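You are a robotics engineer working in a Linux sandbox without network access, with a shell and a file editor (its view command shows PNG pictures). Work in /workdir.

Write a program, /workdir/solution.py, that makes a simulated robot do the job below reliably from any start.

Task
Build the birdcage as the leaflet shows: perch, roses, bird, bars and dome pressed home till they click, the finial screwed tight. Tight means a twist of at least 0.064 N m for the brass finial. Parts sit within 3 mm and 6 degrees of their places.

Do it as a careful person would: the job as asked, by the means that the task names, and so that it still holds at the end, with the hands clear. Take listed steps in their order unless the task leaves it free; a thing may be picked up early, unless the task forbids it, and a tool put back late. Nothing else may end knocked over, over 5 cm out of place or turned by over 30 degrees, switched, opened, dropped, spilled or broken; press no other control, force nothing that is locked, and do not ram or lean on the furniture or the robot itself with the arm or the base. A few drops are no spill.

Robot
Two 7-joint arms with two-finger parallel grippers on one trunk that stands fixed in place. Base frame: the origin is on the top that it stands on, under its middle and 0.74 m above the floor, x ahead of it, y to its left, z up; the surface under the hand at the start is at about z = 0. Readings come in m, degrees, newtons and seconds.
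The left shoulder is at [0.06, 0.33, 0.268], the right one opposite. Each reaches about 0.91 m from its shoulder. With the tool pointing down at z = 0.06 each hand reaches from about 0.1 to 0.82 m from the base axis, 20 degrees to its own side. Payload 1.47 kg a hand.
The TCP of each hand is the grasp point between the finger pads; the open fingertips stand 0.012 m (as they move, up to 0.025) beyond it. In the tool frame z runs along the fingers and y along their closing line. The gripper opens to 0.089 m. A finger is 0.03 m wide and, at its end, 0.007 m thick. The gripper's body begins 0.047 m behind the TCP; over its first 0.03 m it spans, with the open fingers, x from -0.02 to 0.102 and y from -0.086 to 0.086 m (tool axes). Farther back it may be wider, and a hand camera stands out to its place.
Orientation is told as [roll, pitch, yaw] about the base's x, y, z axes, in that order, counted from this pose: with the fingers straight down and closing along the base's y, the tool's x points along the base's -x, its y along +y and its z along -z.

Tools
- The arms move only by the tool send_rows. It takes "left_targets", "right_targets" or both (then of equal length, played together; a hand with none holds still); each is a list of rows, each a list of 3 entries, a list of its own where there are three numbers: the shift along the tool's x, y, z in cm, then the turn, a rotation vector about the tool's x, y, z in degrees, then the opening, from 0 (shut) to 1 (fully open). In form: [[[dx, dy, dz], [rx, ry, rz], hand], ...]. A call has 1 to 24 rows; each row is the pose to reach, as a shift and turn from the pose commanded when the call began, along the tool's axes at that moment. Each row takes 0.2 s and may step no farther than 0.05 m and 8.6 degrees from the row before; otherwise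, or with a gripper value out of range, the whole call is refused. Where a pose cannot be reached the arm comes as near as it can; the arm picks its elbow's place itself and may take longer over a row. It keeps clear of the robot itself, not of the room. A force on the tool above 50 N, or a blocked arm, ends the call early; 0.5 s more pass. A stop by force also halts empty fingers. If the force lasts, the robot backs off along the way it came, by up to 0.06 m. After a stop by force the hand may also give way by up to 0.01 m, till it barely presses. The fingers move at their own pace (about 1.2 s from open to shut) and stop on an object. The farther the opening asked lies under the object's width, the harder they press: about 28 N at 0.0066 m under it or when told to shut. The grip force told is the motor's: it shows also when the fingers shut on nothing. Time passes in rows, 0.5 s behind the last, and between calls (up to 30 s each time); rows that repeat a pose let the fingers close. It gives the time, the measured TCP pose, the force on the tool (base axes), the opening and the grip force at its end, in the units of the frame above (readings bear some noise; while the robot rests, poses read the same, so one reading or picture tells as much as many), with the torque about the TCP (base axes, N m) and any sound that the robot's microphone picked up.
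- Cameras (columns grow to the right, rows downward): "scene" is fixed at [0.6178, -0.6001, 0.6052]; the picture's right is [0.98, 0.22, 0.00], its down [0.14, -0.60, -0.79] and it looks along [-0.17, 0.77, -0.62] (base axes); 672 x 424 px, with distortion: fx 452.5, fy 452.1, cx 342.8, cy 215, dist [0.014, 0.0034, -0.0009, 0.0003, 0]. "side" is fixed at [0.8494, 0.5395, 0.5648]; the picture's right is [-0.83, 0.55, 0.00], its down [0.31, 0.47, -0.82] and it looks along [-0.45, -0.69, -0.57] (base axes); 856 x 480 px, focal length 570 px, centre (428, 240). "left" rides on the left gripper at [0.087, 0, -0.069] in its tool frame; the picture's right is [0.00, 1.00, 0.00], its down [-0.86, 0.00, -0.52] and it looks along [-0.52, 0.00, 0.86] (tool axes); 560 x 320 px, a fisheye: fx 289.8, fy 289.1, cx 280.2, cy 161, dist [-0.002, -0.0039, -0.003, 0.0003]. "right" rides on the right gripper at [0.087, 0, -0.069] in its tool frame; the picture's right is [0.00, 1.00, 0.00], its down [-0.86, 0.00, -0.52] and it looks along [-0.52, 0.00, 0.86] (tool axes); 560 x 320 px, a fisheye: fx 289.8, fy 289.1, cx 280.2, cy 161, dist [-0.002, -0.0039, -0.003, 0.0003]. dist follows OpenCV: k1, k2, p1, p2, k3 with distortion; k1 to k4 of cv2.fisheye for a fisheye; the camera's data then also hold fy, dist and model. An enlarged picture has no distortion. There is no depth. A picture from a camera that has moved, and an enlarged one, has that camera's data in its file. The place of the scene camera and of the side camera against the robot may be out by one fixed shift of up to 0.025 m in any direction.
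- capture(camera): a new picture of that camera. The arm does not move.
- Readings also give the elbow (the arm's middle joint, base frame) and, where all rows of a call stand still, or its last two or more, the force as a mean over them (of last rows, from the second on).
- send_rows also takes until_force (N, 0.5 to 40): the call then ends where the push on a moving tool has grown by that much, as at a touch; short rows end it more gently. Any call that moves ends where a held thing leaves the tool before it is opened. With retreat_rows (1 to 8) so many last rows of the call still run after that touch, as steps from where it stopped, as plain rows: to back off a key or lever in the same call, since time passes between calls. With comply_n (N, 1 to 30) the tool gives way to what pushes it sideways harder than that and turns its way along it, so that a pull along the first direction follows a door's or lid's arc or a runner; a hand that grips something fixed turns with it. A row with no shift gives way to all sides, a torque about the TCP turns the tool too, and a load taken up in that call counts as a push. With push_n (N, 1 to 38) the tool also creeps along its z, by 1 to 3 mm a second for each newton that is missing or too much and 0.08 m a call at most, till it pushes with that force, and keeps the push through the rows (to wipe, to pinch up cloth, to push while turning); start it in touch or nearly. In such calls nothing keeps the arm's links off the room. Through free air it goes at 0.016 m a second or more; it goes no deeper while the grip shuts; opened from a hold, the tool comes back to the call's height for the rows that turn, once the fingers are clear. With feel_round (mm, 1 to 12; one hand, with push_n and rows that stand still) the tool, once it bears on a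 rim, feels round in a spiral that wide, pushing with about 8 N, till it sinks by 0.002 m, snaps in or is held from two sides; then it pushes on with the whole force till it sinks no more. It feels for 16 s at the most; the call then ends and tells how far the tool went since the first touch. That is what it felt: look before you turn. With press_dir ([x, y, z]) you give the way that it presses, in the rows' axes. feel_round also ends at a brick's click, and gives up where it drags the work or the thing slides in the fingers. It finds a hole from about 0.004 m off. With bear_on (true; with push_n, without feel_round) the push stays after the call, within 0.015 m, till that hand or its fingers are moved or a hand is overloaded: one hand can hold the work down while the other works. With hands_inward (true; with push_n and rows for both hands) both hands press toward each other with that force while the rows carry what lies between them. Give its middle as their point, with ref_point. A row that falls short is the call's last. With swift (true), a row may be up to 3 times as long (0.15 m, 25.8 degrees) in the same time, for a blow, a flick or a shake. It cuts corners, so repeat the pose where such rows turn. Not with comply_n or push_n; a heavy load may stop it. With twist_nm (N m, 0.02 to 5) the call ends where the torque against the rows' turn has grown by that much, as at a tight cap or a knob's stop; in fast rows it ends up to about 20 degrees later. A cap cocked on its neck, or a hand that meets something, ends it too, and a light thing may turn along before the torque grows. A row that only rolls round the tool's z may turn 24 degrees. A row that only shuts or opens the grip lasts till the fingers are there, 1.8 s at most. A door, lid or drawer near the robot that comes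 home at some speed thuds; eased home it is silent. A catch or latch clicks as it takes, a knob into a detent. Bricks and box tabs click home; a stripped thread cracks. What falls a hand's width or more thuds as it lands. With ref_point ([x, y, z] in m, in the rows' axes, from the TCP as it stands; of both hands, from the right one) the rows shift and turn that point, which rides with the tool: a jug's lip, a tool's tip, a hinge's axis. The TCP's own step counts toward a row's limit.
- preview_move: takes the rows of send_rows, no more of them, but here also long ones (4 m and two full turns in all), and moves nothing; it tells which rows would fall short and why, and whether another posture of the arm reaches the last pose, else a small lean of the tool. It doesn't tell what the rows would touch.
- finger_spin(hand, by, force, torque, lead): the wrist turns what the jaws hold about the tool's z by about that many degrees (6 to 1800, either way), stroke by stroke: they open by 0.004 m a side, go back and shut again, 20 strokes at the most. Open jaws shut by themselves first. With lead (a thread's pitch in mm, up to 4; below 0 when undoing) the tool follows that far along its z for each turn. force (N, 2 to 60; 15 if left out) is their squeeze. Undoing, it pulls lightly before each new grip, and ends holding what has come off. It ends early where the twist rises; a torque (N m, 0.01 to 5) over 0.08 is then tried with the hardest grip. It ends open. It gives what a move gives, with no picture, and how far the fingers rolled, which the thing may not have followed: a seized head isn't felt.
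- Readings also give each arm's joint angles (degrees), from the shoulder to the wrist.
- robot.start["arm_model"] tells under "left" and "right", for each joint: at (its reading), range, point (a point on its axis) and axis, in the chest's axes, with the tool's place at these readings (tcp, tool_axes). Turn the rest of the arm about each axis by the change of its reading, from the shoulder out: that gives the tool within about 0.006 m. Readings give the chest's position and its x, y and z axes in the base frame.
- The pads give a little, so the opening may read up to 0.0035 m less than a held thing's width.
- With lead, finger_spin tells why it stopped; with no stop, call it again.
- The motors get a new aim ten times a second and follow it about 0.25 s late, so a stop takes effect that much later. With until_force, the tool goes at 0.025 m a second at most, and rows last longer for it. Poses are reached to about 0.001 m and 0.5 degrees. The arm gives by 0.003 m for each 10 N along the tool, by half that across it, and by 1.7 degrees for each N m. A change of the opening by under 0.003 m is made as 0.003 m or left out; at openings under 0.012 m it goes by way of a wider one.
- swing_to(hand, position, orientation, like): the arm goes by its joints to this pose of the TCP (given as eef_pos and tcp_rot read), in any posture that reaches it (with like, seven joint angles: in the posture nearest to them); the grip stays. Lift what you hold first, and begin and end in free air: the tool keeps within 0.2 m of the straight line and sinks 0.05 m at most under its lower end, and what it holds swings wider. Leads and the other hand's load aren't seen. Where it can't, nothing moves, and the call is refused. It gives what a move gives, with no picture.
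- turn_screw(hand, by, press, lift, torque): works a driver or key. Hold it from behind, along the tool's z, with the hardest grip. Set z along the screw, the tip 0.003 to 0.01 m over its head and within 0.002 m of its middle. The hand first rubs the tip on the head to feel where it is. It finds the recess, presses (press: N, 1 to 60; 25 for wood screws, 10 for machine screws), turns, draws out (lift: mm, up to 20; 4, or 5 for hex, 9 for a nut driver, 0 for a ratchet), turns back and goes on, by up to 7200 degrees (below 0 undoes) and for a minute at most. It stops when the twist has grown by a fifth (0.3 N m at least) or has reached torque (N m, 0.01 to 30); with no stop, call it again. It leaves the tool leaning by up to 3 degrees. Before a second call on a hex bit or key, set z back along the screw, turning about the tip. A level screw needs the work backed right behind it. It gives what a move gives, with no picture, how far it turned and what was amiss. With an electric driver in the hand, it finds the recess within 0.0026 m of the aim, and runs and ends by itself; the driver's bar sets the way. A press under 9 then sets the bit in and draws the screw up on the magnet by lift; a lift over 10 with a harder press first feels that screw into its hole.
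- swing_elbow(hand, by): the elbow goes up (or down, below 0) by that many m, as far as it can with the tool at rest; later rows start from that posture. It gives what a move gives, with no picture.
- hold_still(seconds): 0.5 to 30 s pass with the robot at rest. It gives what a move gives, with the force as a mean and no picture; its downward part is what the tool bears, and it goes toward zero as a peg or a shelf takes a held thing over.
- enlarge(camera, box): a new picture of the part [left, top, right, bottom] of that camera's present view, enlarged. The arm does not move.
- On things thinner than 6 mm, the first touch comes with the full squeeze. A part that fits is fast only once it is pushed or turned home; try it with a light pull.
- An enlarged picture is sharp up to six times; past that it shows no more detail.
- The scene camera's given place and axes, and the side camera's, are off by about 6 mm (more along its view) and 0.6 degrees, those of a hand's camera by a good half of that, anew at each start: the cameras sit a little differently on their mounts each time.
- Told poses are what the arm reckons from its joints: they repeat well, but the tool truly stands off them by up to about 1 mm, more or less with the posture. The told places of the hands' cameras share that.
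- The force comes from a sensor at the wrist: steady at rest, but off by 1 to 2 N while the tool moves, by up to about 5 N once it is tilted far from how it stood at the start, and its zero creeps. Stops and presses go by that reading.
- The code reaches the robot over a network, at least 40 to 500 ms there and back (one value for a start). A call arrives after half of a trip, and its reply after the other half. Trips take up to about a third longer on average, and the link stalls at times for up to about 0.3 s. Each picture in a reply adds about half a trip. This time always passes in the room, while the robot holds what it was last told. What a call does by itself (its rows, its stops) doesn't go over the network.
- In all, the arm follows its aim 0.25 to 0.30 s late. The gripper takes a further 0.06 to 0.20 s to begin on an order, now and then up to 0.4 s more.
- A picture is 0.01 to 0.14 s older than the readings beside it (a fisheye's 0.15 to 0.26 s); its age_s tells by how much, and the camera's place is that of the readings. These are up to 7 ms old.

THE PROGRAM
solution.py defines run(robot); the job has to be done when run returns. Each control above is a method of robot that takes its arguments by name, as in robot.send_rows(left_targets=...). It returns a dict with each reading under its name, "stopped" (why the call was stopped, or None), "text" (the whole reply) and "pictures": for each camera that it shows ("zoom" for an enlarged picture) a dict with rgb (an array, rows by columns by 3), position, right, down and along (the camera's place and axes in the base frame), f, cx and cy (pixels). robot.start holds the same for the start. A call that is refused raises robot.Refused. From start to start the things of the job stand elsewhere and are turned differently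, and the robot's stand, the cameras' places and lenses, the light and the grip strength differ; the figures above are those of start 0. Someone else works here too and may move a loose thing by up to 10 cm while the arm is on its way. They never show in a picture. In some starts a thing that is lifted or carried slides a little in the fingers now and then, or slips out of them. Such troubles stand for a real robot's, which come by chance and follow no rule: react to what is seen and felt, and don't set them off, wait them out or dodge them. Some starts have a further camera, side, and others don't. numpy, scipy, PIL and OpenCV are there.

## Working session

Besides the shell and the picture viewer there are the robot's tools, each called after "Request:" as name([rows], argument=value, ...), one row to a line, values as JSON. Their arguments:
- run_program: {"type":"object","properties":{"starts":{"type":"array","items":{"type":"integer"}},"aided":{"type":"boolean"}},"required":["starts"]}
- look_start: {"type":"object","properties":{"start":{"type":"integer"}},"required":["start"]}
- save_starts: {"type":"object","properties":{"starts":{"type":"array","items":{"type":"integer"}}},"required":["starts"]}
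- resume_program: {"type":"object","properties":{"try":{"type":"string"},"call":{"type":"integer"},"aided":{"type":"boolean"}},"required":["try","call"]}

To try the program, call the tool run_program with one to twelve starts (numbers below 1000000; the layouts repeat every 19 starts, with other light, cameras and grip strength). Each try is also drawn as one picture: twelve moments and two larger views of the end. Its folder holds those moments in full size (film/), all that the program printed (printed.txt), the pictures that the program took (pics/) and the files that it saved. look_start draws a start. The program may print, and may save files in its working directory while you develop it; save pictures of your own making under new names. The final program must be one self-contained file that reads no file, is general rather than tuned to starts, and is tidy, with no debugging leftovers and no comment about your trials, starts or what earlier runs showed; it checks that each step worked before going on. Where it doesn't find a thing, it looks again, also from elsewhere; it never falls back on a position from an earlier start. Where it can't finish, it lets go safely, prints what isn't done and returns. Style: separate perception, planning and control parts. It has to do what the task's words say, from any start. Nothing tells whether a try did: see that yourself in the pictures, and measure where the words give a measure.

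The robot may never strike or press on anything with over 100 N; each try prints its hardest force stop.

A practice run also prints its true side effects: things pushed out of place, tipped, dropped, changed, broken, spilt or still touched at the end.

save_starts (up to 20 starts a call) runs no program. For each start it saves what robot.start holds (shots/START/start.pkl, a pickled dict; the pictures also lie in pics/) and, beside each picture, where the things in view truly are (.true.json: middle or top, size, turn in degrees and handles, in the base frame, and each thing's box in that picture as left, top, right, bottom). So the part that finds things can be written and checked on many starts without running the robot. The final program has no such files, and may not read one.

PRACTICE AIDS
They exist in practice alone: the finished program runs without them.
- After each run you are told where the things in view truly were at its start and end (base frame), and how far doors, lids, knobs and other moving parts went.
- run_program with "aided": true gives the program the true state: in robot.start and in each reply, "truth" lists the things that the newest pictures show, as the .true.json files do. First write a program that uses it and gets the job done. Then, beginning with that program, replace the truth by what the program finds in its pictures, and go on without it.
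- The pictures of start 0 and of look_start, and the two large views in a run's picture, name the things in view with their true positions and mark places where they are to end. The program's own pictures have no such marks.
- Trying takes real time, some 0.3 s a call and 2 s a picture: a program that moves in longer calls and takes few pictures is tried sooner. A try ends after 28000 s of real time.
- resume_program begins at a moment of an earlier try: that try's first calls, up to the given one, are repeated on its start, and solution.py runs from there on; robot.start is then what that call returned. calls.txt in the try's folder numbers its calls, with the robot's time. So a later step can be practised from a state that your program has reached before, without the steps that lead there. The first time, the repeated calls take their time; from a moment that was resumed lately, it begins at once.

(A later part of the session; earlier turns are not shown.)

Request:
run_program(starts=[145,146,147,148,149,150,151,152,153,154,155,156])

```text
start 145: the program ran to its end; ended at 1664 s after 930 calls; force stops 0; side effects: none; picture: runs/042_start145/film.png
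truly, at the start (base frame, m): green cage ring middle [0.475, -0.205, 0.024], turned 90.0 degrees; turned perch middle [0.483, 0.007, 0.019], turned -128.0 degrees; china bluebird middle [0.463, -0.101, 0.021], turned -5.0 degrees; mauve paper rose middle [0.564, -0.019, 0.022], turned -160.0 degrees; mauve paper rose middle [0.56, 0.148, 0.022], turned 54.0 degrees; cage bar middle [0.345, -0.125, 0.076], turned 90.0 degrees; cage bar middle [0.345, -0.17, 0.076], turned 90.0 degrees; cage bar middle [0.345, -0.215, 0.076], turned 90.0 degrees; cage bar middle [0.345, -0.26, 0.076], turned 90.0 degrees; cage bar middle [0.345, 0.125, 0.076], turned 90.0 degrees; cage bar middle [0.345, 0.17, 0.076], turned 90.0 degrees; cage bar middle [0.345, 0.215, 0.076], turned 90.0 degrees; cage bar middle [0.345, 0.26, 0.076], turned 90.0 degrees; wire dome middle [0.46, 0.205, 0.05], turned 90.0 degrees; brass finial middle [0.311, 0.275, 0.025], turned -111.0 degrees; green cage plinth middle [0.38, 0.0, 0.02], turned 90.0 degrees
truly, at the end (base frame, m): green cage ring middle [0.379, -0.002, 0.133], turned -4.0 degrees; turned perch middle [0.38, -0.002, 0.043], turned 168.0 degrees; china bluebird middle [0.38, 0.001, 0.079], turned 83.0 degrees; mauve paper rose middle [0.401, 0.018, 0.03], turned -115.0 degrees; mauve paper rose middle [0.398, -0.024, 0.03], turned 5.0 degrees; cage bar middle [0.396, -0.051, 0.077], turned 1.0 degrees; cage bar middle [0.403, 0.045, 0.077], turned 2.0 degrees; cage bar middle [0.429, 0.015, 0.077], turned -180.0 degrees; cage bar middle [0.426, -0.025, 0.077], turned 45.0 degrees; cage bar middle [0.33, -0.019, 0.077], turned -92.0 degrees; cage bar middle [0.333, 0.021, 0.077], turned 105.0 degrees; cage bar middle [0.357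, -0.049, 0.077], turned 98.0 degrees; cage bar middle [0.363, 0.047, 0.077], turned 161.0 degrees; wire dome middle [0.379, -0.002, 0.169], turned 85.0 degrees; brass finial middle [0.38, -0.002, 0.213], turned 2.0 degrees
The birdcage is built.
built 15 time 1664 cpu 98 MB 464

start 146: the program ran to its end; ended at 1767 s after 981 calls; force stops 0; side effects: none; picture: runs/042_start146/film.png
truly, at the start (base frame, m): green cage ring middle [0.475, -0.205, 0.024], turned 90.0 degrees; turned perch middle [0.409, -0.091, 0.019], turned 162.0 degrees; china bluebird middle [0.547, -0.03, 0.021], turned -13.0 degrees; mauve paper rose middle [0.472, -0.107, 0.022], turned -126.0 degrees; mauve paper rose middle [0.299, 0.181, 0.022], turned -161.0 degrees; cage bar middle [0.345, -0.125, 0.076], turned 90.0 degrees; cage bar middle [0.345, -0.17, 0.076], turned 90.0 degrees; cage bar middle [0.345, -0.215, 0.076], turned 90.0 degrees; cage bar middle [0.345, -0.26, 0.076], turned 90.0 degrees; cage bar middle [0.345, 0.125, 0.076], turned 90.0 degrees; cage bar middle [0.345, 0.17, 0.076], turned 90.0 degrees; cage bar middle [0.345, 0.215, 0.076], turned 90.0 degrees; cage bar middle [0.345, 0.26, 0.076], turned 90.0 degrees; wire dome middle [0.43, 0.203, 0.05], turned -62.0 degrees; brass finial middle [0.266, 0.291, 0.014], turned -179.0 degrees; green cage plinth middle [0.38, 0.0, 0.02], turned 90.0 degrees
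truly, at the end (base frame, m): green cage ring middle [0.381, 0.001, 0.133], turned 178.0 degrees; turned perch middle [0.381, 0.001, 0.043], turned -78.0 degrees; china bluebird middle [0.381, 0.003, 0.079], turned 89.0 degrees; mauve paper rose middle [0.401, -0.021, 0.03], turned 115.0 degrees; mauve paper rose middle [0.402, 0.022, 0.03], turned -113.0 degrees; cage bar middle [0.333, -0.019, 0.077], turned -91.0 degrees; cage bar middle [0.333, 0.021, 0.077], turned 92.0 degrees; cage bar middle [0.36, -0.047, 0.077], turned -1.0 degrees; cage bar middle [0.402, 0.048, 0.077], turned 95.0 degrees; cage bar middle [0.429, -0.02, 0.077], turned -96.0 degrees; cage bar middle [0.4, -0.048, 0.077], turned -35.0 degrees; cage bar middle [0.429, 0.02, 0.077], turned 129.0 degrees; cage bar middle [0.362, 0.049, 0.077], turned -138.0 degrees; wire dome middle [0.381, 0.001, 0.169], turned 89.0 degrees; brass finial middle [0.381, 0.001, 0.213], turned -15.0 degrees
The right hand met something on its way in.
The birdcage is built.
built 15 time 1767 cpu 131 MB 408

start 147: the program ran to its end; ended at 1644 s after 1022 calls; force stops 0; side effects: none; picture: runs/042_start147/film.png
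truly, at the start (base frame, m): green cage ring middle [0.475, -0.205, 0.024], turned 90.0 degrees; turned perch middle [0.314, -0.105, 0.019], turned 82.0 degrees; china bluebird middle [0.532, -0.05, 0.022], turned 122.0 degrees; mauve paper rose middle [0.565, 0.195, 0.022], turned 89.0 degrees; mauve paper rose middle [0.562, 0.131, 0.022], turned 153.0 degrees; cage bar middle [0.345, -0.125, 0.076], turned 90.0 degrees; cage bar middle [0.345, -0.17, 0.076], turned 90.0 degrees; cage bar middle [0.345, -0.215, 0.076], turned 90.0 degrees; cage bar middle [0.345, -0.26, 0.076], turned 90.0 degrees; cage bar middle [0.345, 0.125, 0.076], turned 90.0 degrees; cage bar middle [0.345, 0.17, 0.076], turned 90.0 degrees; cage bar middle [0.345, 0.215, 0.076], turned 90.0 degrees; cage bar middle [0.345, 0.26, 0.076], turned 90.0 degrees; wire dome middle [0.46, 0.205, 0.05], turned 90.0 degrees; brass finial middle [0.421, 0.312, 0.025], turned 34.0 degrees; green cage plinth middle [0.38, 0.0, 0.02], turned 90.0 degrees
truly, at the end (base frame, m): green cage ring middle [0.38, -0.001, 0.133], turned -3.0 degrees; turned perch middle [0.381, -0.001, 0.043], turned 66.0 degrees; china bluebird middle [0.381, 0.001, 0.079], turned 87.0 degrees; mauve paper rose middle [0.402, 0.018, 0.03], turned 152.0 degrees; mauve paper rose middle [0.4, -0.024, 0.03], turned 103.0 degrees; cage bar middle [0.399, -0.05, 0.077], turned 31.0 degrees; cage bar middle [0.43, 0.017, 0.077], turned -93.0 degrees; cage bar middle [0.363, 0.047, 0.077], turned 132.0 degrees; cage bar middle [0.428, -0.023, 0.077], turned 1.0 degrees; cage bar middle [0.403, 0.046, 0.077], turned 160.0 degrees; cage bar middle [0.334, 0.021, 0.077], turned 72.0 degrees; cage bar middle [0.359, -0.048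, 0.077], turned 134.0 degrees; cage bar middle [0.332, -0.019, 0.077], turned -61.0 degrees; wire dome middle [0.38, -0.001, 0.169], turned 132.0 degrees; brass finial middle [0.38, -0.001, 0.213], turned 134.0 degrees; green cage plinth middle [0.381, -0.001, 0.02], turned 88.0 degrees
There is no room to fit the rose.
The left hand has no way to its aim.
The birdcage is built.
built 15 time 1644 cpu 116 MB 406

start 148: the program ran to its end; ended at 1528 s after 924 calls; force stops 0; side effects: none; picture: runs/042_start148/film.png
truly, at the start (base frame, m): green cage ring middle [0.475, -0.205, 0.024], turned 90.0 degrees; turned perch middle [0.459, -0.091, 0.019], turned 167.0 degrees; china bluebird middle [0.554, 0.179, 0.021], turned 135.0 degrees; mauve paper rose middle [0.525, 0.054, 0.026], turned 90.0 degrees; mauve paper rose middle [0.558, -0.097, 0.022], turned 169.0 degrees; cage bar middle [0.345, -0.125, 0.076], turned 90.0 degrees; cage bar middle [0.345, -0.17, 0.076], turned 90.0 degrees; cage bar middle [0.345, -0.215, 0.076], turned 90.0 degrees; cage bar middle [0.345, -0.26, 0.076], turned 90.0 degrees; cage bar middle [0.345, 0.125, 0.076], turned 90.0 degrees; cage bar middle [0.345, 0.17, 0.076], turned 90.0 degrees; cage bar middle [0.345, 0.215, 0.076], turned 90.0 degrees; cage bar middle [0.345, 0.26, 0.076], turned 90.0 degrees; wire dome middle [0.46, 0.205, 0.05], turned 90.0 degrees; brass finial middle [0.267, 0.273, 0.014], turned 170.0 degrees; green cage plinth middle [0.38, 0.0, 0.02], turned 90.0 degrees
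truly, at the end (base frame, m): green cage ring middle [0.381, 0.002, 0.133], turned -136.0 degrees; turned perch middle [0.381, 0.003, 0.043], turned -47.0 degrees; china bluebird middle [0.381, 0.006, 0.079], turned 89.0 degrees; mauve paper rose middle [0.4, -0.019, 0.03], turned 44.0 degrees; mauve paper rose middle [0.402, 0.024, 0.03], turned -130.0 degrees; cage bar middle [0.361, -0.045, 0.077], turned -153.0 degrees; cage bar middle [0.362, 0.051, 0.077], turned -138.0 degrees; cage bar middle [0.429, 0.023, 0.077], turned -163.0 degrees; cage bar middle [0.333, 0.023, 0.077], turned -5.0 degrees; cage bar middle [0.401, -0.045, 0.077], turned 146.0 degrees; cage bar middle [0.401, 0.051, 0.077], turned 104.0 degrees; cage bar middle [0.333, -0.017, 0.077], turned -31.0 degrees; cage bar middle [0.429, -0.017, 0.077], turned 147.0 degrees; wire dome middle [0.381, 0.002, 0.169], turned 179.0 degrees; brass finial middle [0.381, 0.002, 0.213], turned -26.0 degrees
The birdcage is built.
built 15 time 1528 cpu 100 MB 404

start 149: the program ran to its end; ended at 2120 s after 1084 calls; force stops 0; side effects: none; picture: runs/042_start149/film.png
truly, at the start (base frame, m): green cage ring middle [0.475, -0.105, 0.024], turned 90.0 degrees; turned perch middle [0.494, -0.006, 0.019], turned -92.0 degrees; china bluebird middle [0.524, 0.044, 0.021], turned 152.0 degrees; mauve paper rose middle [0.559, 0.295, 0.022], turned -168.0 degrees; mauve paper rose middle [0.387, 0.198, 0.022], turned -104.0 degrees; cage bar middle [0.345, -0.025, 0.076], turned 90.0 degrees; cage bar middle [0.345, -0.07, 0.076], turned 90.0 degrees; cage bar middle [0.345, -0.115, 0.076], turned 90.0 degrees; cage bar middle [0.345, -0.16, 0.076], turned 90.0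 degrees; cage bar middle [0.345, 0.225, 0.076], turned 90.0 degrees; cage bar middle [0.345, 0.27, 0.076], turned 90.0 degrees; cage bar middle [0.345, 0.315, 0.076], turned 90.0 degrees; cage bar middle [0.345, 0.36, 0.076], turned 90.0 degrees; wire dome middle [0.46, 0.305, 0.05], turned 90.0 degrees; brass finial middle [0.462, 0.476, 0.014], turned -26.0 degrees; green cage plinth middle [0.38, 0.1, 0.02], turned 90.0 degrees
truly, at the end (base frame, m): green cage ring middle [0.38, 0.097, 0.133], turned -92.0 degrees; turned perch middle [0.38, 0.098, 0.043], turned 60.0 degrees; china bluebird middle [0.38, 0.1, 0.079], turned 88.0 degrees; mauve paper rose middle [0.4, 0.076, 0.03], turned 148.0 degrees; mauve paper rose middle [0.4, 0.119, 0.03], turned -66.0 degrees; cage bar middle [0.361, 0.146, 0.077], turned -121.0 degrees; cage bar middle [0.399, 0.049, 0.077], turned -107.0 degrees; cage bar middle [0.427, 0.076, 0.077], turned 16.0 degrees; cage bar middle [0.428, 0.116, 0.077], turned 42.0 degrees; cage bar middle [0.401, 0.145, 0.077], turned 10.0 degrees; cage bar middle [0.332, 0.119, 0.077], turned 51.0 degrees; cage bar middle [0.331, 0.079, 0.077], turned 158.0 degrees; cage bar middle [0.359, 0.05, 0.077], turned 104.0 degrees; wire dome middle [0.38, 0.097, 0.169], turned 133.0 degrees; brass finial middle [0.38, 0.097, 0.213], turned 35.0 degrees; birdcage leaflet middle [0.166, -0.032, 0.133], turned 89.0 degrees
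The rose slipped out of the fingers.
The bar did not find its seat.
The birdcage is built.
built 15 time 2120 cpu 139 MB 406

start 150: the program ran to its end; ended at 1630 s after 954 calls; force stops 0; side effects: none; picture: runs/042_start150/film.png
truly, at the start (base frame, m): green cage ring middle [0.475, -0.205, 0.024], turned 90.0 degrees; turned perch middle [0.513, 0.001, 0.019], turned 148.0 degrees; china bluebird middle [0.537, -0.046, 0.021], turned -174.0 degrees; mauve paper rose middle [0.525, 0.054, 0.026], turned 90.0 degrees; mauve paper rose middle [0.55, 0.136, 0.022], turned 57.0 degrees; cage bar middle [0.345, -0.125, 0.076], turned 90.0 degrees; cage bar middle [0.345, -0.17, 0.076], turned 90.0 degrees; cage bar middle [0.345, -0.215, 0.076], turned 90.0 degrees; cage bar middle [0.345, -0.26, 0.076], turned 90.0 degrees; cage bar middle [0.345, 0.125, 0.076], turned 90.0 degrees; cage bar middle [0.345, 0.17, 0.076], turned 90.0 degrees; cage bar middle [0.345, 0.215, 0.076], turned 90.0 degrees; cage bar middle [0.345, 0.26, 0.076], turned 90.0 degrees; wire dome middle [0.453, 0.151, 0.05], turned 162.0 degrees; brass finial middle [0.295, 0.275, 0.025], turned 79.0 degrees; birdcage leaflet middle [0.178, -0.027, 0.133], turned 90.0 degrees
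truly, at the end (base frame, m): green cage ring middle [0.38, -0.005, 0.133], turned -50.0 degrees; turned perch middle [0.38, -0.005, 0.043], turned 103.0 degrees; china bluebird middle [0.38, -0.002, 0.079], turned 84.0 degrees; mauve paper rose middle [0.402, 0.014, 0.03], turned -170.0 degrees; mauve paper rose middle [0.397, -0.027, 0.03], turned -37.0 degrees; cage bar middle [0.396, -0.055, 0.077], turned -2.0 degrees; cage bar middle [0.356, -0.051, 0.077], turned 103.0 degrees; cage bar middle [0.364, 0.044, 0.077], turned -31.0 degrees; cage bar middle [0.426, -0.029, 0.077], turned 75.0 degrees; cage bar middle [0.33, -0.021, 0.077], turned 80.0 degrees; cage bar middle [0.429, 0.011, 0.077], turned -113.0 degrees; cage bar middle [0.403, 0.041, 0.077], turned -91.0 degrees; cage bar middle [0.333, 0.019, 0.077], turned 55.0 degrees; wire dome middle [0.38, -0.005, 0.169], turned -6.0 degrees; brass finial middle [0.38, -0.005, 0.213], turned -170.0 degrees
The birdcage is built.
built 15 time 1630 cpu 108 MB 464

start 151: the program ran to its end; ended at 1714 s after 922 calls; force stops 0; side effects: none; picture: runs/042_start151/film.png
truly, at the start (base frame, m): green cage ring middle [0.475, -0.205, 0.024], turned 90.0 degrees; turned perch middle [0.525, -0.085, 0.041], turned 90.0 degrees; china bluebird middle [0.484, -0.092, 0.021], turned 80.0 degrees; mauve paper rose middle [0.555, -0.017, 0.022], turned -115.0 degrees; mauve paper rose middle [0.56, 0.142, 0.022], turned -123.0 degrees; cage bar middle [0.345, -0.125, 0.076], turned 90.0 degrees; cage bar middle [0.345, -0.17, 0.076], turned 90.0 degrees; cage bar middle [0.345, -0.215, 0.076], turned 90.0 degrees; cage bar middle [0.345, -0.26, 0.076], turned 90.0 degrees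; cage bar middle [0.345, 0.125, 0.076], turned 90.0 degrees; cage bar middle [0.345, 0.17, 0.076], turned 90.0 degrees; cage bar middle [0.345, 0.215, 0.076], turned 90.0 degrees; cage bar middle [0.345, 0.26, 0.076], turned 90.0 degrees; wire dome middle [0.424, 0.169, 0.05], turned -88.0 degrees; brass finial middle [0.532, 0.259, 0.025], turned -168.0 degrees; green cage plinth middle [0.38, 0.0, 0.02], turned 90.0 degrees
truly, at the end (base frame, m): green cage ring middle [0.379, -0.003, 0.133], turned 83.0 degrees; turned perch middle [0.379, -0.003, 0.043], turned -127.0 degrees; china bluebird middle [0.379, -0.001, 0.079], turned 86.0 degrees; mauve paper rose middle [0.401, 0.016, 0.03], turned -80.0 degrees; mauve paper rose middle [0.397, -0.026, 0.03], turned -174.0 degrees; cage bar middle [0.425, -0.028, 0.077], turned -112.0 degrees; cage bar middle [0.394, -0.053, 0.077], turned -142.0 degrees; cage bar middle [0.329, -0.018, 0.077], turned -98.0 degrees; cage bar middle [0.354, -0.049, 0.077], turned -18.0 degrees; cage bar middle [0.333, 0.021, 0.077], turned -79.0 degrees; cage bar middle [0.404, 0.042, 0.077], turned 110.0 degrees; cage bar middle [0.429, 0.012, 0.077], turned 85.0 degrees; cage bar middle [0.364, 0.046, 0.077], turned 22.0 degrees; wire dome middle [0.379, -0.003, 0.169], turned 38.0 degrees; brass finial middle [0.379, -0.003, 0.213], turned -84.0 degrees
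The birdcage is built.
built 15 time 1714 cpu 91 MB 379

start 152: the program ran to its end; ended at 2984 s after 1500 calls; force stops 0; side effects: none; picture: runs/042_start152/film.png
truly, at the start (base frame, m): green cage ring middle [0.475, -0.205, 0.024], turned 90.0 degrees; turned perch middle [0.535, -0.073, 0.019], turned 60.0 degrees; china bluebird middle [0.547, 0.015, 0.021], turned 158.0 degrees; mauve paper rose middle [0.404, -0.096, 0.022], turned -78.0 degrees; mauve paper rose middle [0.299, 0.14, 0.022], turned 21.0 degrees; cage bar middle [0.345, -0.125, 0.076], turned 90.0 degrees; cage bar middle [0.345, -0.17, 0.076], turned 90.0 degrees; cage bar middle [0.345, -0.215, 0.076], turned 90.0 degrees; cage bar middle [0.345, -0.26, 0.076], turned 90.0 degrees; cage bar middle [0.345, 0.125, 0.076], turned 90.0 degrees; cage bar middle [0.345, 0.17, 0.076], turned 90.0 degrees; cage bar middle [0.345, 0.215, 0.076], turned 90.0 degrees; cage bar middle [0.345, 0.26, 0.076], turned 90.0 degrees; wire dome middle [0.46, 0.205, 0.05], turned 90.0 degrees; brass finial middle [0.546, 0.258, 0.025], turned 126.0 degrees; green cage plinth middle [0.38, 0.0, 0.02], turned 90.0 degrees
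truly, at the end (base frame, m): green cage ring middle [0.38, -0.002, 0.133], turned 177.0 degrees; turned perch middle [0.38, -0.002, 0.043], turned -144.0 degrees; china bluebird middle [0.38, 0.001, 0.079], turned 89.0 degrees; mauve paper rose middle [0.4, -0.024, 0.03], turned 175.0 degrees; mauve paper rose middle [0.4, 0.018, 0.03], turned 67.0 degrees; cage bar middle [0.358, -0.049, 0.077], turned 94.0 degrees; cage bar middle [0.402, 0.045, 0.077], turned 179.0 degrees; cage bar middle [0.362, 0.047, 0.077], turned -127.0 degrees; cage bar middle [0.429, 0.016, 0.077], turned -49.0 degrees; cage bar middle [0.427, -0.024, 0.077], turned -109.0 degrees; cage bar middle [0.331, -0.02, 0.077], turned 105.0 degrees; cage bar middle [0.333, 0.02, 0.077], turned 27.0 degrees; cage bar middle [0.398, -0.051, 0.077], turned 104.0 degrees; wire dome middle [0.38, -0.002, 0.169], turned -93.0 degrees; brass finial middle [0.38, -0.002, 0.213], turned 50.0 degrees
The ring is not to be made out in the fingers.
The ring slipped out of the fingers.
The dome slipped out of the fingers.
The finial slipped out of the fingers.
The finial slipped out of the fingers.
The finial cannot be turned upright.
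The finial cannot be turned upright.
The finial cannot be turned upright.
The finial slipped out of the fingers.
The birdcage is built.
built 15 time 2984 cpu 629 MB 413

start 153: the program ran to its end; ended at 2255 s after 1116 calls; force stops 0; side effects: none; picture: runs/042_start153/film.png
truly, at the start (base frame, m): green cage ring middle [0.475, -0.205, 0.024], turned 90.0 degrees; turned perch middle [0.444, -0.12, 0.019], turned -160.0 degrees; china bluebird middle [0.61, -0.075, 0.01], turned 97.0 degrees; mauve paper rose middle [0.478, -0.004, 0.022], turned -131.0 degrees; mauve paper rose middle [0.539, 0.012, 0.022], turned -63.0 degrees; cage bar middle [0.345, -0.125, 0.076], turned 90.0 degrees; cage bar middle [0.345, -0.17, 0.076], turned 90.0 degrees; cage bar middle [0.345, -0.215, 0.076], turned 90.0 degrees; cage bar middle [0.345, -0.26, 0.076], turned 90.0 degrees; cage bar middle [0.345, 0.125, 0.076], turned 90.0 degrees; cage bar middle [0.345, 0.17, 0.076], turned 90.0 degrees; cage bar middle [0.345, 0.215, 0.076], turned 90.0 degrees; cage bar middle [0.345, 0.26, 0.076], turned 90.0 degrees; wire dome middle [0.445, 0.162, 0.05], turned 3.0 degrees; brass finial middle [0.446, 0.342, 0.014], turned 35.0 degrees; green cage plinth middle [0.38, 0.0, 0.02], turned 90.0 degrees
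truly, at the end (base frame, m): green cage ring middle [0.38, -0.001, 0.133], turned -4.0 degrees; turned perch middle [0.38, -0.001, 0.043], turned 67.0 degrees; china bluebird middle [0.38, 0.002, 0.079], turned 88.0 degrees; mauve paper rose middle [0.399, -0.023, 0.03], turned -176.0 degrees; mauve paper rose middle [0.401, 0.018, 0.03], turned 117.0 degrees; cage bar middle [0.331, -0.018, 0.077], turned -62.0 degrees; cage bar middle [0.363, 0.048, 0.077], turned 178.0 degrees; cage bar middle [0.357, -0.048, 0.077], turned -103.0 degrees; cage bar middle [0.397, -0.05, 0.077], turned -92.0 degrees; cage bar middle [0.333, 0.022, 0.077], turned -108.0 degrees; cage bar middle [0.403, 0.046, 0.077], turned -170.0 degrees; cage bar middle [0.427, -0.024, 0.077], turned -156.0 degrees; cage bar middle [0.429, 0.016, 0.077], turned -95.0 degrees; wire dome middle [0.38, -0.001, 0.169], turned -49.0 degrees; brass finial middle [0.38, -0.001, 0.213], turned -149.0 degrees
The bar slipped out of the fingers.
The bar slipped out of the fingers.
The birdcage is built.
built 15 time 2255 cpu 147 MB 465

start 154: the program ran to its end; ended at 1735 s after 989 calls; force stops 0; side effects: none; picture: runs/042_start154/film.png
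truly, at the start (base frame, m): green cage ring middle [0.475, -0.205, 0.024], turned 90.0 degrees; turned perch middle [0.531, -0.114, 0.019], turned 160.0 degrees; china bluebird middle [0.553, -0.008, 0.021], turned -157.0 degrees; mauve paper rose middle [0.563, 0.181, 0.022], turned -148.0 degrees; mauve paper rose middle [0.525, 0.116, 0.026], turned 90.0 degrees; cage bar middle [0.345, -0.125, 0.076], turned 90.0 degrees; cage bar middle [0.345, -0.17, 0.076], turned 90.0 degrees; cage bar middle [0.345, -0.215, 0.076], turned 90.0 degrees; cage bar middle [0.345, -0.26, 0.076], turned 90.0 degrees; cage bar middle [0.345, 0.125, 0.076], turned 90.0 degrees; cage bar middle [0.345, 0.17, 0.076], turned 90.0 degrees; cage bar middle [0.345, 0.215, 0.076], turned 90.0 degrees; cage bar middle [0.345, 0.26, 0.076], turned 90.0 degrees; wire dome middle [0.46, 0.205, 0.05], turned 90.0 degrees; brass finial middle [0.464, 0.351, 0.014], turned -95.0 degrees; green cage plinth middle [0.38, 0.0, 0.02], turned 90.0 degrees
truly, at the end (base frame, m): green cage ring middle [0.379, -0.003, 0.133], turned -179.0 degrees; turned perch middle [0.378, -0.003, 0.043], turned 52.0 degrees; china bluebird middle [0.378, 0.0, 0.079], turned 92.0 degrees; mauve paper rose middle [0.399, -0.023, 0.03], turned 168.0 degrees; mauve paper rose middle [0.399, 0.018, 0.03], turned 165.0 degrees; cage bar middle [0.399, -0.05, 0.077], turned 166.0 degrees; cage bar middle [0.331, -0.023, 0.077], turned 170.0 degrees; cage bar middle [0.358, 0.045, 0.077], turned 135.0 degrees; cage bar middle [0.359, -0.051, 0.077], turned -143.0 degrees; cage bar middle [0.33, 0.017, 0.077], turned -75.0 degrees; cage bar middle [0.397, 0.046, 0.077], turned -150.0 degrees; cage bar middle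 [0.426, 0.018, 0.077], turned 44.0 degrees; cage bar middle [0.427, -0.022, 0.077], turned 151.0 degrees; wire dome middle [0.379, -0.003, 0.169], turned -179.0 degrees; brass finial middle [0.379, -0.003, 0.213], turned -92.0 degrees
The right hand met something on its way in.
The birdcage is built.
built 15 time 1735 cpu 119 MB 407

start 155: the program ran to its end; ended at 2327 s after 1269 calls; force stops 0; side effects: none; picture: runs/042_start155/film.png
truly, at the start (base frame, m): green cage ring middle [0.475, -0.205, 0.024], turned 90.0 degrees; turned perch middle [0.475, -0.08, 0.019], turned -11.0 degrees; china bluebird middle [0.293, 0.053, 0.021], turned 93.0 degrees; mauve paper rose middle [0.549, 0.083, 0.022], turned 100.0 degrees; mauve paper rose middle [0.298, 0.171, 0.022], turned -153.0 degrees; cage bar middle [0.345, -0.125, 0.076], turned 90.0 degrees; cage bar middle [0.345, -0.17, 0.076], turned 90.0 degrees; cage bar middle [0.345, -0.215, 0.076], turned 90.0 degrees; cage bar middle [0.345, -0.26, 0.076], turned 90.0 degrees; cage bar middle [0.345, 0.125, 0.076], turned 90.0 degrees; cage bar middle [0.345, 0.17, 0.076], turned 90.0 degrees; cage bar middle [0.345, 0.215, 0.076], turned 90.0 degrees; cage bar middle [0.345, 0.26, 0.076], turned 90.0 degrees; wire dome middle [0.46, 0.205, 0.05], turned 90.0 degrees; brass finial middle [0.513, 0.354, 0.014], turned -92.0 degrees; green cage plinth middle [0.38, 0.0, 0.02], turned 90.0 degrees
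truly, at the end (base frame, m): green cage ring middle [0.38, -0.005, 0.133], turned -137.0 degrees; turned perch middle [0.379, -0.004, 0.043], turned -163.0 degrees; china bluebird middle [0.379, -0.001, 0.079], turned 89.0 degrees; mauve paper rose middle [0.398, -0.026, 0.03], turned 38.0 degrees; mauve paper rose middle [0.399, 0.016, 0.03], turned 15.0 degrees; cage bar middle [0.361, 0.044, 0.077], turned 75.0 degrees; cage bar middle [0.332, 0.017, 0.077], turned 15.0 degrees; cage bar middle [0.358, -0.052, 0.077], turned 13.0 degrees; cage bar middle [0.398, -0.053, 0.077], turned -17.0 degrees; cage bar middle [0.401, 0.043, 0.077], turned -80.0 degrees; cage bar middle [0.331, -0.023, 0.077], turned -92.0 degrees; cage bar middle [0.428, 0.014, 0.077], turned 44.0 degrees; cage bar middle [0.427, -0.026, 0.077], turned 0.0 degrees; wire dome middle [0.38, -0.005, 0.169], turned 88.0 degrees; brass finial middle [0.38, -0.005, 0.213], turned -85.0 degrees
The rose slipped out of the fingers.
The left hand has no way to its aim.
The bar slipped out of the fingers.
The dome has turned in the fingers.
The dome has turned in the fingers.
The finial is not where it was seen.
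The birdcage is built.
built 15 time 2326 cpu 325 MB 412

start 156: the program ran to its end; ended at 2031 s after 1095 calls; force stops 0; side effects: none; picture: runs/042_start156/film.png
truly, at the start (base frame, m): green cage ring middle [0.475, -0.205, 0.024], turned 90.0 degrees; turned perch middle [0.482, -0.034, 0.019], turned 96.0 degrees; china bluebird middle [0.525, -0.012, 0.035], turned 90.0 degrees; mauve paper rose middle [0.558, 0.087, 0.022], turned 66.0 degrees; mauve paper rose middle [0.471, -0.099, 0.022], turned -128.0 degrees; cage bar middle [0.345, -0.125, 0.076], turned 90.0 degrees; cage bar middle [0.345, -0.17, 0.076], turned 90.0 degrees; cage bar middle [0.345, -0.215, 0.076], turned 90.0 degrees; cage bar middle [0.345, -0.26, 0.076], turned 90.0 degrees; cage bar middle [0.345, 0.125, 0.076], turned 90.0 degrees; cage bar middle [0.345, 0.17, 0.076], turned 90.0 degrees; cage bar middle [0.345, 0.215, 0.076], turned 90.0 degrees; cage bar middle [0.345, 0.26, 0.076], turned 90.0 degrees; wire dome middle [0.46, 0.205, 0.05], turned 90.0 degrees; brass finial middle [0.349, 0.317, 0.025], turned -28.0 degrees; birdcage leaflet middle [0.172, 0.001, 0.133], turned 91.0 degrees
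truly, at the end (base frame, m): green cage ring middle [0.379, -0.001, 0.133], turned 43.0 degrees; turned perch middle [0.378, 0.0, 0.043], turned -177.0 degrees; china bluebird middle [0.378, 0.003, 0.079], turned 88.0 degrees; mauve paper rose middle [0.399, 0.02, 0.03], turned 125.0 degrees; mauve paper rose middle [0.398, -0.022, 0.03], turned 143.0 degrees; cage bar middle [0.331, 0.021, 0.077], turned 1.0 degrees; cage bar middle [0.426, -0.021, 0.077], turned 180.0 degrees; cage bar middle [0.36, 0.049, 0.077], turned -91.0 degrees; cage bar middle [0.427, 0.019, 0.077], turned -76.0 degrees; cage bar middle [0.33, -0.019, 0.077], turned 59.0 degrees; cage bar middle [0.399, 0.047, 0.077], turned 179.0 degrees; cage bar middle [0.397, -0.049, 0.077], turned -123.0 degrees; cage bar middle [0.357, -0.047, 0.077], turned 14.0 degrees; wire dome middle [0.379, -0.001, 0.169], turned 179.0 degrees; brass finial middle [0.379, -0.001, 0.213], turned 72.0 degrees
The bar did not find its seat.
The bar slipped out of the fingers.
There is no room to take the bar.
There is no room to take the bar.
The birdcage is built.
built 15 time 2031 cpu 180 MB 408
```

View /workdir/runs/042_start150/film.png

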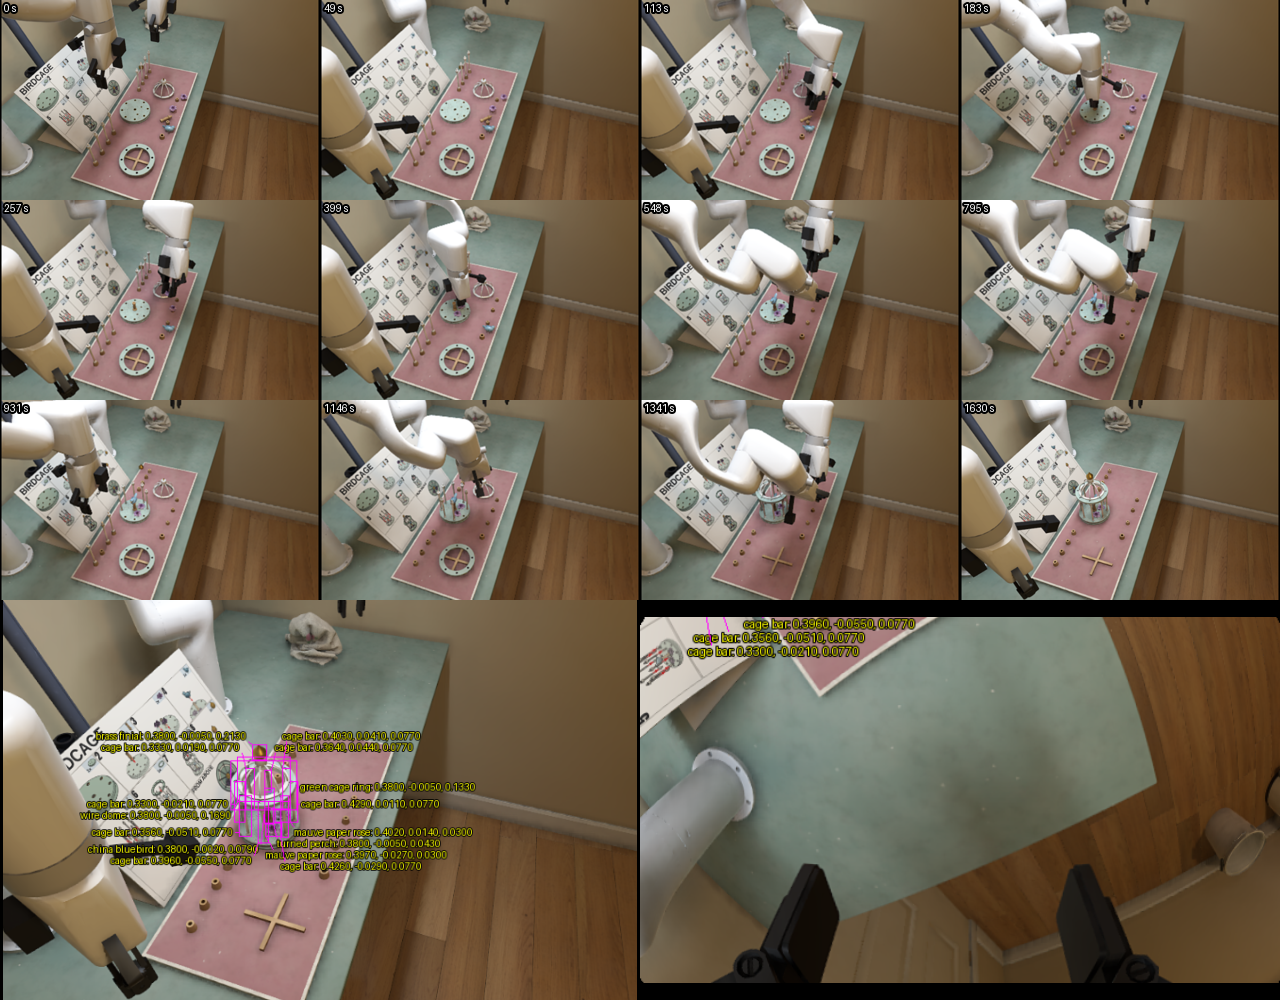

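```bash
cd /workdir && ls runs/042_start150 runs/042_start150/film && cat B && W=150 ./B 042_start152 | tail -120
```

```text
runs/042_start150:
calls.txt
film
film.png
log.txt
n001.pkl
n001_calibrate.jpg
n002.pkl
n002_calibrate.jpg
n003.pkl
n003_survey.jpg
n004.pkl
n004_inspect.jpg
n005.pkl
n005_inspect.jpg
n006.pkl
n006_handover.jpg
n007.pkl
n007_gauge.jpg
n008.pkl
n008_sight.jpg
n009.pkl
n009_inspect.jpg
n010.pkl
n010_inspect.jpg
n011.pkl
n011_inspect.jpg
n012.pkl
n012_gauge.jpg
n013.pkl
n013_sight.jpg
n014.pkl
n014_inspect.jpg
n015.pkl
n015_inspect.jpg
n016.pkl
n016_inspect.jpg
n017.pkl
n017_gauge.jpg
n018.pkl
n018_sight.jpg
n019.pkl
n019_inspect.jpg
n020.pkl
n020_inspect.jpg
n021.pkl
n021_handover.jpg
n022.pkl
n022_gauge.jpg
n023.pkl
n023_sight.jpg
n024.pkl
n024_inspect.jpg
n025.pkl
n025_inspect.jpg
n026.pkl
n026_gauge.jpg
n027.pkl
n027_sight.jpg
n028.pkl
n028_inspect.jpg
n029.pkl
n029_inspect.jpg
n030.pkl
n030_gauge.jpg
n031.pkl
n031_sight.jpg
n032.pkl
n032_inspect.jpg
n033.pkl
n033_inspect.jpg
n034.pkl
n034_gauge.jpg
n035.pkl
n035_sight.jpg
n036.pkl
n036_inspect.jpg
n037.pkl
n037_inspect.jpg
n038.pkl
n038_gauge.jpg
n039.pkl
n039_sight.jpg
n040.pkl
n040_inspect.jpg
n041.pkl
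n041_inspect.jpg
n042.pkl
n042_gauge.jpg
n043.pkl
n043_sight.jpg
n044.pkl
n044_inspect.jpg
n045.pkl
n045_inspect.jpg
n046.pkl
n046_gauge.jpg
n047.pkl
n047_sight.jpg
n048.pkl
n048_inspect.jpg
n049.pkl
n049_inspect.jpg
n050.pkl
n050_gauge.jpg
n051.pkl
n051_sight.jpg
n052.pkl
n052_inspect.jpg
n053.pkl
n053_inspect.jpg
n054.pkl
n054_gauge.jpg
n055.pkl
n055_sight.jpg
n056.pkl
n056_inspect.jpg
n057.pkl
n057_inspect.jpg
n058.pkl
n058_gauge.jpg
n059.pkl
n059_sight.jpg
n060.pkl
n060_inspect.jpg
n061.pkl
n061_inspect.jpg
n062.pkl
n062_gauge.jpg
n063.pkl
n063_sight.jpg
n064.pkl
n064_gauge.jpg
n065.pkl
n065_inspect.jpg
n066.pkl
n066_inspect.jpg
n067.pkl
n067_gauge.jpg
n068.pkl
n068_sight.jpg
p001.png
p002.png
p003.png
p004.png
p005.png
p006.png
p007.png
p008.png
p009.png
p010.png
p011.png
p012.png
p013.png
p014.png
p015.png
p016.png
p017.png
p018.png
p019.png
p020.png
p021.png
p022.png
p023.png
p024.png
p025.png
p026.png
p027.png
p028.png
p029.png
p030.png
p031.png
p032.png
p033.png
p034.png
p035.png
p036.png
p037.png
p038.png
p039.png
p040.png
p041.png
p042.png
p043.png
p044.png
p045.png
p046.png
p047.png
p048.png
p049.png
p050.png
p051.png
p052.png
p053.png
p054.png
p055.png
p056.png
p057.png
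p058.png
p059.png
p060.png
p061.png
p062.png
p063.png
p064.png
p065.png
p066.png
p067.png
p068.png
p069.png
p070.png
p071.png
p072.png
p073.png
p074.png
p075.png
p076.png
p077.png
p078.png
p079.png
p080.png
p081.png
p082.png
p083.png
p084.png
p085.png
p086.png
p087.png
p088.png
p089.png
p090.png
p091.png
p092.png
p093.png
p094.png
p095.png
p096.png
p097.png
p098.png
p099.png
p100.png
p101.png
p102.png
p103.png
p104.png
p105.png
p106.png
p107.png
p108.png
p109.png
p110.png
p111.png
p112.png
p113.png
p114.png
p115.png
p116.png
p117.png
p118.png
p119.png
p120.png
p121.png
p122.png
p123.png
p124.png
p125.png
p126.png
p127.png
p128.png
p129.png
p130.png
p131.png
p132.png
pics
printed.txt
solution.py
state_0000.pkl
state_0055.pkl
state_0101.pkl
state_0118.pkl
state_0158.pkl
state_0183.pkl
state_0222.pkl
state_0244.pkl
state_0291.pkl
state_0308.pkl
state_0340.pkl
state_0358.pkl
state_0390.pkl
state_0407.pkl
state_0442.pkl
state_0460.pkl
state_0493.pkl
state_0516.pkl
state_0550.pkl
state_0568.pkl
state_0604.pkl
state_0623.pkl
state_0658.pkl
state_0675.pkl
state_0708.pkl
state_0726.pkl
state_0750.pkl
state_0763.pkl
state_0787.pkl
state_0808.pkl
state_0842.pkl

runs/042_start150/film:
00_0s.png
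01_49s.png
02_113s.png
03_183s.png
04_257s.png
05_399s.png
06_548s.png
07_795s.png
08_931s.png
09_1146s.png
10_1341s.png
11_1630s.png
#!/bin/bash
# B run from to: brief log
W=${W:-120} ./L $1 ${2:-0} ${3:-99999} | grep -v ' press \| step \|calibrate\|ready\|snap\|pressed True\|tighten\|stroke\|thud\|on purpose' | awk '{$2="";$3="";print}' | tr -s ' '
796 peck [0. 0. 0.] 6.503 [-0.2 0. 0.2] [-0.46 -0.33 3.49]
806 pressed False [-0.6947 -0.5151 0.6967]
813 inspect dome True 0.6511 [0.4601 0.2042 0.0516] [-0.0102 0.0008 0.9999] [064]
813 pick left 0 True [0.4597 0.2042 0.0955] [ 0.0102 -0.0008 -0.9999] 0.034
817 inspect dome True 0.6511 [0.4604 0.2042 0.0509] [-0.0068 0.0018 1. ] [065]
821 grasp 0 0.022 27.5 [-0.1 0.2 0.2]
824 gauge dome 0.66982627 [ 0.1282 -0.0465 0.7818 -0.1841 -0.0813 0.2773] [0. 0. 0. 0. 0. 0.] [066]
825 swing_to stopped (left hand): the held thing left the tool; the commanded pose is now the measured one []
825 PRINT The dome slipped out of the fingers.
858 survey [067]
863 inspect dome True 0.6692 [0.4649 0.1398 0.0513] [-0.0051 0.0098 0.9999] [068]
863 pick left 0 True [0.4646 0.1402 0.0952] [ 0.0051 -0.0098 -0.9999] 0.034
867 inspect dome True 0.6692 [0.4649 0.1398 0.0518] [-0.005 0.005 1. ] [069]
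871 grasp 0 0.022 28.1 [0.6 0.5 0.4]
874 gauge dome 0.67134553 [ 0.03 0.26 1.07 -0.11 0.35 0.06] [0. 0. 0. 0. 0. 0.] [070]
882 sight 0.97302115 [-1.1 1.44 -0.21 0.01 -0.03 -0.89] [071]
884 peck [0. 0. 0.] 4.619 [-0.5 0.4 3.7] [-0.03 0.2 2.38]
886 gauge dome 0.6165027 [ 0.085 -0.0051 0.6583 -0.0435 -0.0315 -0.1048] [0. 0. 0. 0. 0. 0.] [072]
908 inspect finial True 0.6516 [0.546 0.2571 0.0245] [-0.002 0.0008 1. ] [073]
908 pick left 0 True [0.546 0.2571 0.0399] [ 0.002 -0.0008 -1. ] 0.036
912 inspect finial True 0.6516 [0.5461 0.257 0.0245] [-0.0004 0.0005 1. ] [074]
916 grasp 0 0.0239 27.6 [-0.2 0.2 1.2]
919 swing_to stopped (left hand): the held thing left the tool; the commanded pose is now the measured one []
919 PRINT The finial slipped out of the fingers.
951 survey [075]
956 inspect finial True 0.6715 [0.5414 0.1623 0.0197] [-0.2414 -0.7639 -0.5985] [076]
956 pick left 19 False [0.5467 0.1771 0.0428] [-0.0839 -0.1245 -0.9887] 0.036
960 inspect finial True 0.6715 [0.5418 0.1623 0.0196] [-0.2499 -0.7488 -0.6138] [077]
964 grasp 0 0.0239 27.6 [-0.3 0.1 1.1]
972 handover 0.9682199 [ 1.76 0.69 -0.07 0.4 -0.7 0.36] [078]
976 grasp 0 0.0232 27.6 [-0.2 -0.2 1.1]
988 PRINT The finial slipped out of the fingers.
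1021 survey [079]
1025 inspect finial True 0.3982 [ 0.6019 -0.0321 0.0123] [-0.9009 -0.4332 0.0273] [080]
1025 pick right 33 False [ 0.6081 -0.0297 0.033 ] [-0.034 0.0077 -0.9994] 0.036
1029 inspect finial True 0.3982 [ 0.6017 -0.0324 0.0122] [-0.9027 -0.4301 0.0154] [081]
1033 grasp 0 0.0239 27.9 [-0.7 -0.4 -0.4]
1043 inspect finial True 0.6567 [ 0.5189 -0.2783 0.023 ] [ 0.8658 0.4999 -0.02 ] [082]
1043 pick right 32 False [ 0.5143 -0.2816 0.044 ] [-0.0298 0.0117 -0.9995] 0.036
1047 inspect finial True 0.6567 [ 0.5187 -0.2789 0.023 ] [ 0.8641 0.5028 -0.0226] [083]
1051 grasp 0 0.0236 28.3 [-0.4 -0.9 -0.2]
1061 inspect finial True 0.6318 [ 0.5207 -0.2793 0.023 ] [ 0.9999 0.0048 -0.0165] [084]
1061 pick right 32 False [ 0.515 -0.2793 0.044 ] [-0.0165 0.0002 -0.9999] 0.036
1065 inspect finial True 0.6318 [ 0.5209 -0.2798 0.0229] [ 0.9979 0.0337 -0.0559] [085]
1069 grasp 0 0.0239 27.9 [-0.6 -0.5 -0.4]
1079 inspect finial True 0.6619 [ 0.5198 -0.2801 0.0234] [0.9993 0.0068 0.0359] [086]
1079 pick right 32 False [ 0.5131 -0.2802 0.0441] [ 0.0359 0.0006 -0.9994] 0.036
1083 inspect finial True 0.6619 [ 0.5194 -0.2804 0.0236] [0.9984 0.0019 0.0558] [087]
1087 grasp 0 0.0239 27.6 [-0.8 -0.6 -0.5]
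1093 PRINT The finial cannot be turned upright.
1097 inspect finial True 0.6344 [ 0.521 -0.2797 0.023 ] [ 0.9999 0.0029 -0.0159] [088]
1097 pick right 32 False [ 0.5153 -0.2797 0.044 ] [-0.0159 0.0001 -0.9999] 0.036
1101 inspect finial True 0.6344 [ 0.5206 -0.2799 0.023 ] [ 1. 0.0006 -0.0011] [089]
1105 grasp 0 0.0239 27.7 [-1. -0.3 -0.2]
1115 inspect finial True 0.6695 [ 0.5189 -0.2801 0.0234] [0.9993 0.0042 0.0359] [090]
1115 pick right 32 False [ 0.5122 -0.2801 0.0441] [ 0.0359 0.0004 -0.9994] 0.036
1119 inspect finial True 0.6695 [ 0.5189 -0.2804 0.0233] [0.9994 0.0096 0.032 ] [091]
1123 grasp 0 0.0239 28.1 [-0.6 -0.4 -0.4]
1133 inspect finial True 0.631 [ 0.5202 -0.2783 0.023 ] [ 0.9998 -0.0017 -0.0189] [092]
1133 pick right 32 False [ 0.5146 -0.2783 0.044 ] [-0.0189 -0.0001 -0.9998] 0.036
1137 inspect finial True 0.631 [ 0.5201 -0.2784 0.023 ] [ 1. -0.004 -0.0069] [093]
1141 grasp 0 0.0239 27.4 [-0.8 -0.8 0. ]
1151 inspect finial True 0.6582 [ 0.5195 -0.2796 0.0232] [ 0.9997 -0.0081 0.0236] [094]
1151 pick right 32 False [ 0.513 -0.2796 0.044 ] [ 0.0236 -0.0006 -0.9997] 0.036
1155 inspect finial True 0.6582 [ 0.5197 -0.28 0.023 ] [0.9999 0.01 0.004 ] [095]
1159 grasp 0 0.0239 27.4 [-1.1 -0.4 -0.2]
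1165 PRINT The finial cannot be turned upright.
1198 survey [096]
1202 inspect finial True 0.6369 [ 0.5203 -0.2783 0.023 ] [ 0.9998 0.0057 -0.0216] [097]
1202 pick right 32 False [ 0.5147 -0.2783 0.044 ] [-0.0216 0.0002 -0.9998] 0.036
1206 inspect finial True 0.6369 [ 0.52 -0.2782 0.023 ] [ 1. 0.0007 -0.0054] [098]
1210 grasp 0 0.0239 28.4 [-0.5 -0.1 0.1]
1220 inspect finial True 0.632 [ 0.5201 -0.2791 0.023 ] [ 0.9998 -0.0037 -0.019 ] [099]
1220 pick right 32 False [ 0.5145 -0.279 0.044 ] [-0.019 -0.0001 -0.9998] 0.036
1224 inspect finial True 0.632 [ 0.5201 -0.2793 0.023 ] [ 0.9999 -0.0047 -0.0123] [100]
1228 grasp 0 0.0239 27.9 [-0.9 -0.3 0. ]
1238 inspect finial True 0.6335 [ 0.5204 -0.2786 0.023 ] [ 0.9998 0.0038 -0.0186] [101]
1238 pick right 32 False [ 0.5148 -0.2786 0.044 ] [-0.0186 0.0001 -0.9998] 0.036
1242 inspect finial True 0.6335 [ 0.5203 -0.2789 0.023 ] [ 0.9997 0.008 -0.0227] [102]
1246 grasp 0 0.0236 28.5 [-0.9 0.1 0.1]
1256 inspect finial True 0.6345 [ 0.5207 -0.2794 0.023 ] [ 0.9998 0.0004 -0.02 ] [103]
1256 pick right 32 False [ 0.5151 -0.2794 0.044 ] [-0.02 0. -0.9998] 0.036
1260 inspect finial True 0.6345 [ 0.5206 -0.2797 0.023 ] [ 0.9998 0.0025 -0.0182] [104]
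1264 grasp 0 0.0236 27.6 [-0.7 -0.1 0. ]
1270 PRINT The finial cannot be turned upright.
1274 inspect finial True 0.6654 [ 0.5195 -0.2806 0.0233] [ 0.9994 -0.0058 0.0337] [105]
1274 pick right 32 False [ 0.5128 -0.2806 0.044 ] [ 0.0337 -0.0005 -0.9994] 0.036
1278 inspect finial True 0.6654 [ 0.5193 -0.2811 0.0234] [ 0.9993 -0.0045 0.0371] [106]
1282 grasp 0 0.0239 28.1 [-1.1 -0.2 -0.2]
1292 inspect finial True 0.6635 [ 0.5197 -0.2797 0.0233] [0.9994 0.0086 0.0326] [107]
1292 pick right 32 False [ 0.513 -0.2798 0.044 ] [ 0.0326 0.0007 -0.9995] 0.036
1296 inspect finial True 0.6635 [ 0.5196 -0.28 0.0234] [0.9992 0.0078 0.04 ] [108]
1300 grasp 0 0.0239 27.8 [-0.5 0. -0.3]
1310 inspect finial True 0.6341 [ 0.5206 -0.2789 0.023 ] [ 0.9998 0.0054 -0.0188] [109]
1310 pick right 32 False [ 0.515 -0.2789 0.044 ] [-0.0188 0.0002 -0.9998] 0.036
1314 inspect finial True 0.6341 [ 0.5204 -0.2791 0.023 ] [ 1. 0.004 -0.0076] [110]
1318 grasp 0 0.0236 28.4 [-0.9 0.3 0.1]
1319 send_rows stopped in row 5 (right hand): the held thing left the tool; the commanded pose is now the measured one []
1319 PRINT The finial slipped out of the fingers.
1352 survey [111]
1356 inspect finial True 0.7026 [ 0.5517 -0.2641 0.0197] [-0.7754 -0.1885 -0.6026] [112]
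1356 pick right 19 False [ 0.5669 -0.2605 0.0429] [-0.1369 -0.0221 -0.9903] 0.036
1360 inspect finial True 0.7026 [ 0.5516 -0.2643 0.0203] [-0.7446 -0.1591 -0.6483] [113]
1364 grasp 0 0.0239 28 [-0.8 0.1 0.5]
1372 handover 0.9671049 [-0.1891 0.3039 0.7285 0.1254 -0.5147 0.0716] [114]
1376 grasp 0 0.0236 27.7 [-1.4 1.2 2.7]
1390 gauge finial 0.85944504 [ 0.65 -0.04 0.15 1.25 3.72 -0.28] [-0.0059 0.01 -0.1664 -0. -0.0005 0.0008] [115]
1398 sight 0.5912961 [-0.8887 -0.5656 0.3045 -0.0301 0.0729 0.189 ] [116]
1402 peck [0. 0. 0.] 2.496 [-0.8 0.8 4.8] [ 0. -0.16 6.51]
1413 grasp 0 0.0239 28.5 [0.3 0.4 0.1]
1424 grasp 0 0.0236 28.1 [ 0.6 -0.1 -0.2]
1435 grasp 0 0.0239 28.3 [1. 0. 0.3]
1446 grasp 0 0.0236 28.2 [ 0.9 0.2 -0.1]
1457 grasp 0 0.0239 27.8 [0.8 0.2 0.1]
1468 grasp 0 0.0236 27.8 [0.7 0.6 0.1]
1479 grasp 0 0.0239 28.1 [ 0.6 0.2 -0.2]
1483 send_rows stopped in row 15 (left hand): the torque grew by the amount asked; the commanded pose is now the measured one []
1489 grasp 0 0.0236 28.2 [ 0.8 -0.1 0. ]
1500 PRINT The birdcage is built.
1500 PRINT built 15 time 2984 cpu 629 MB 413
```

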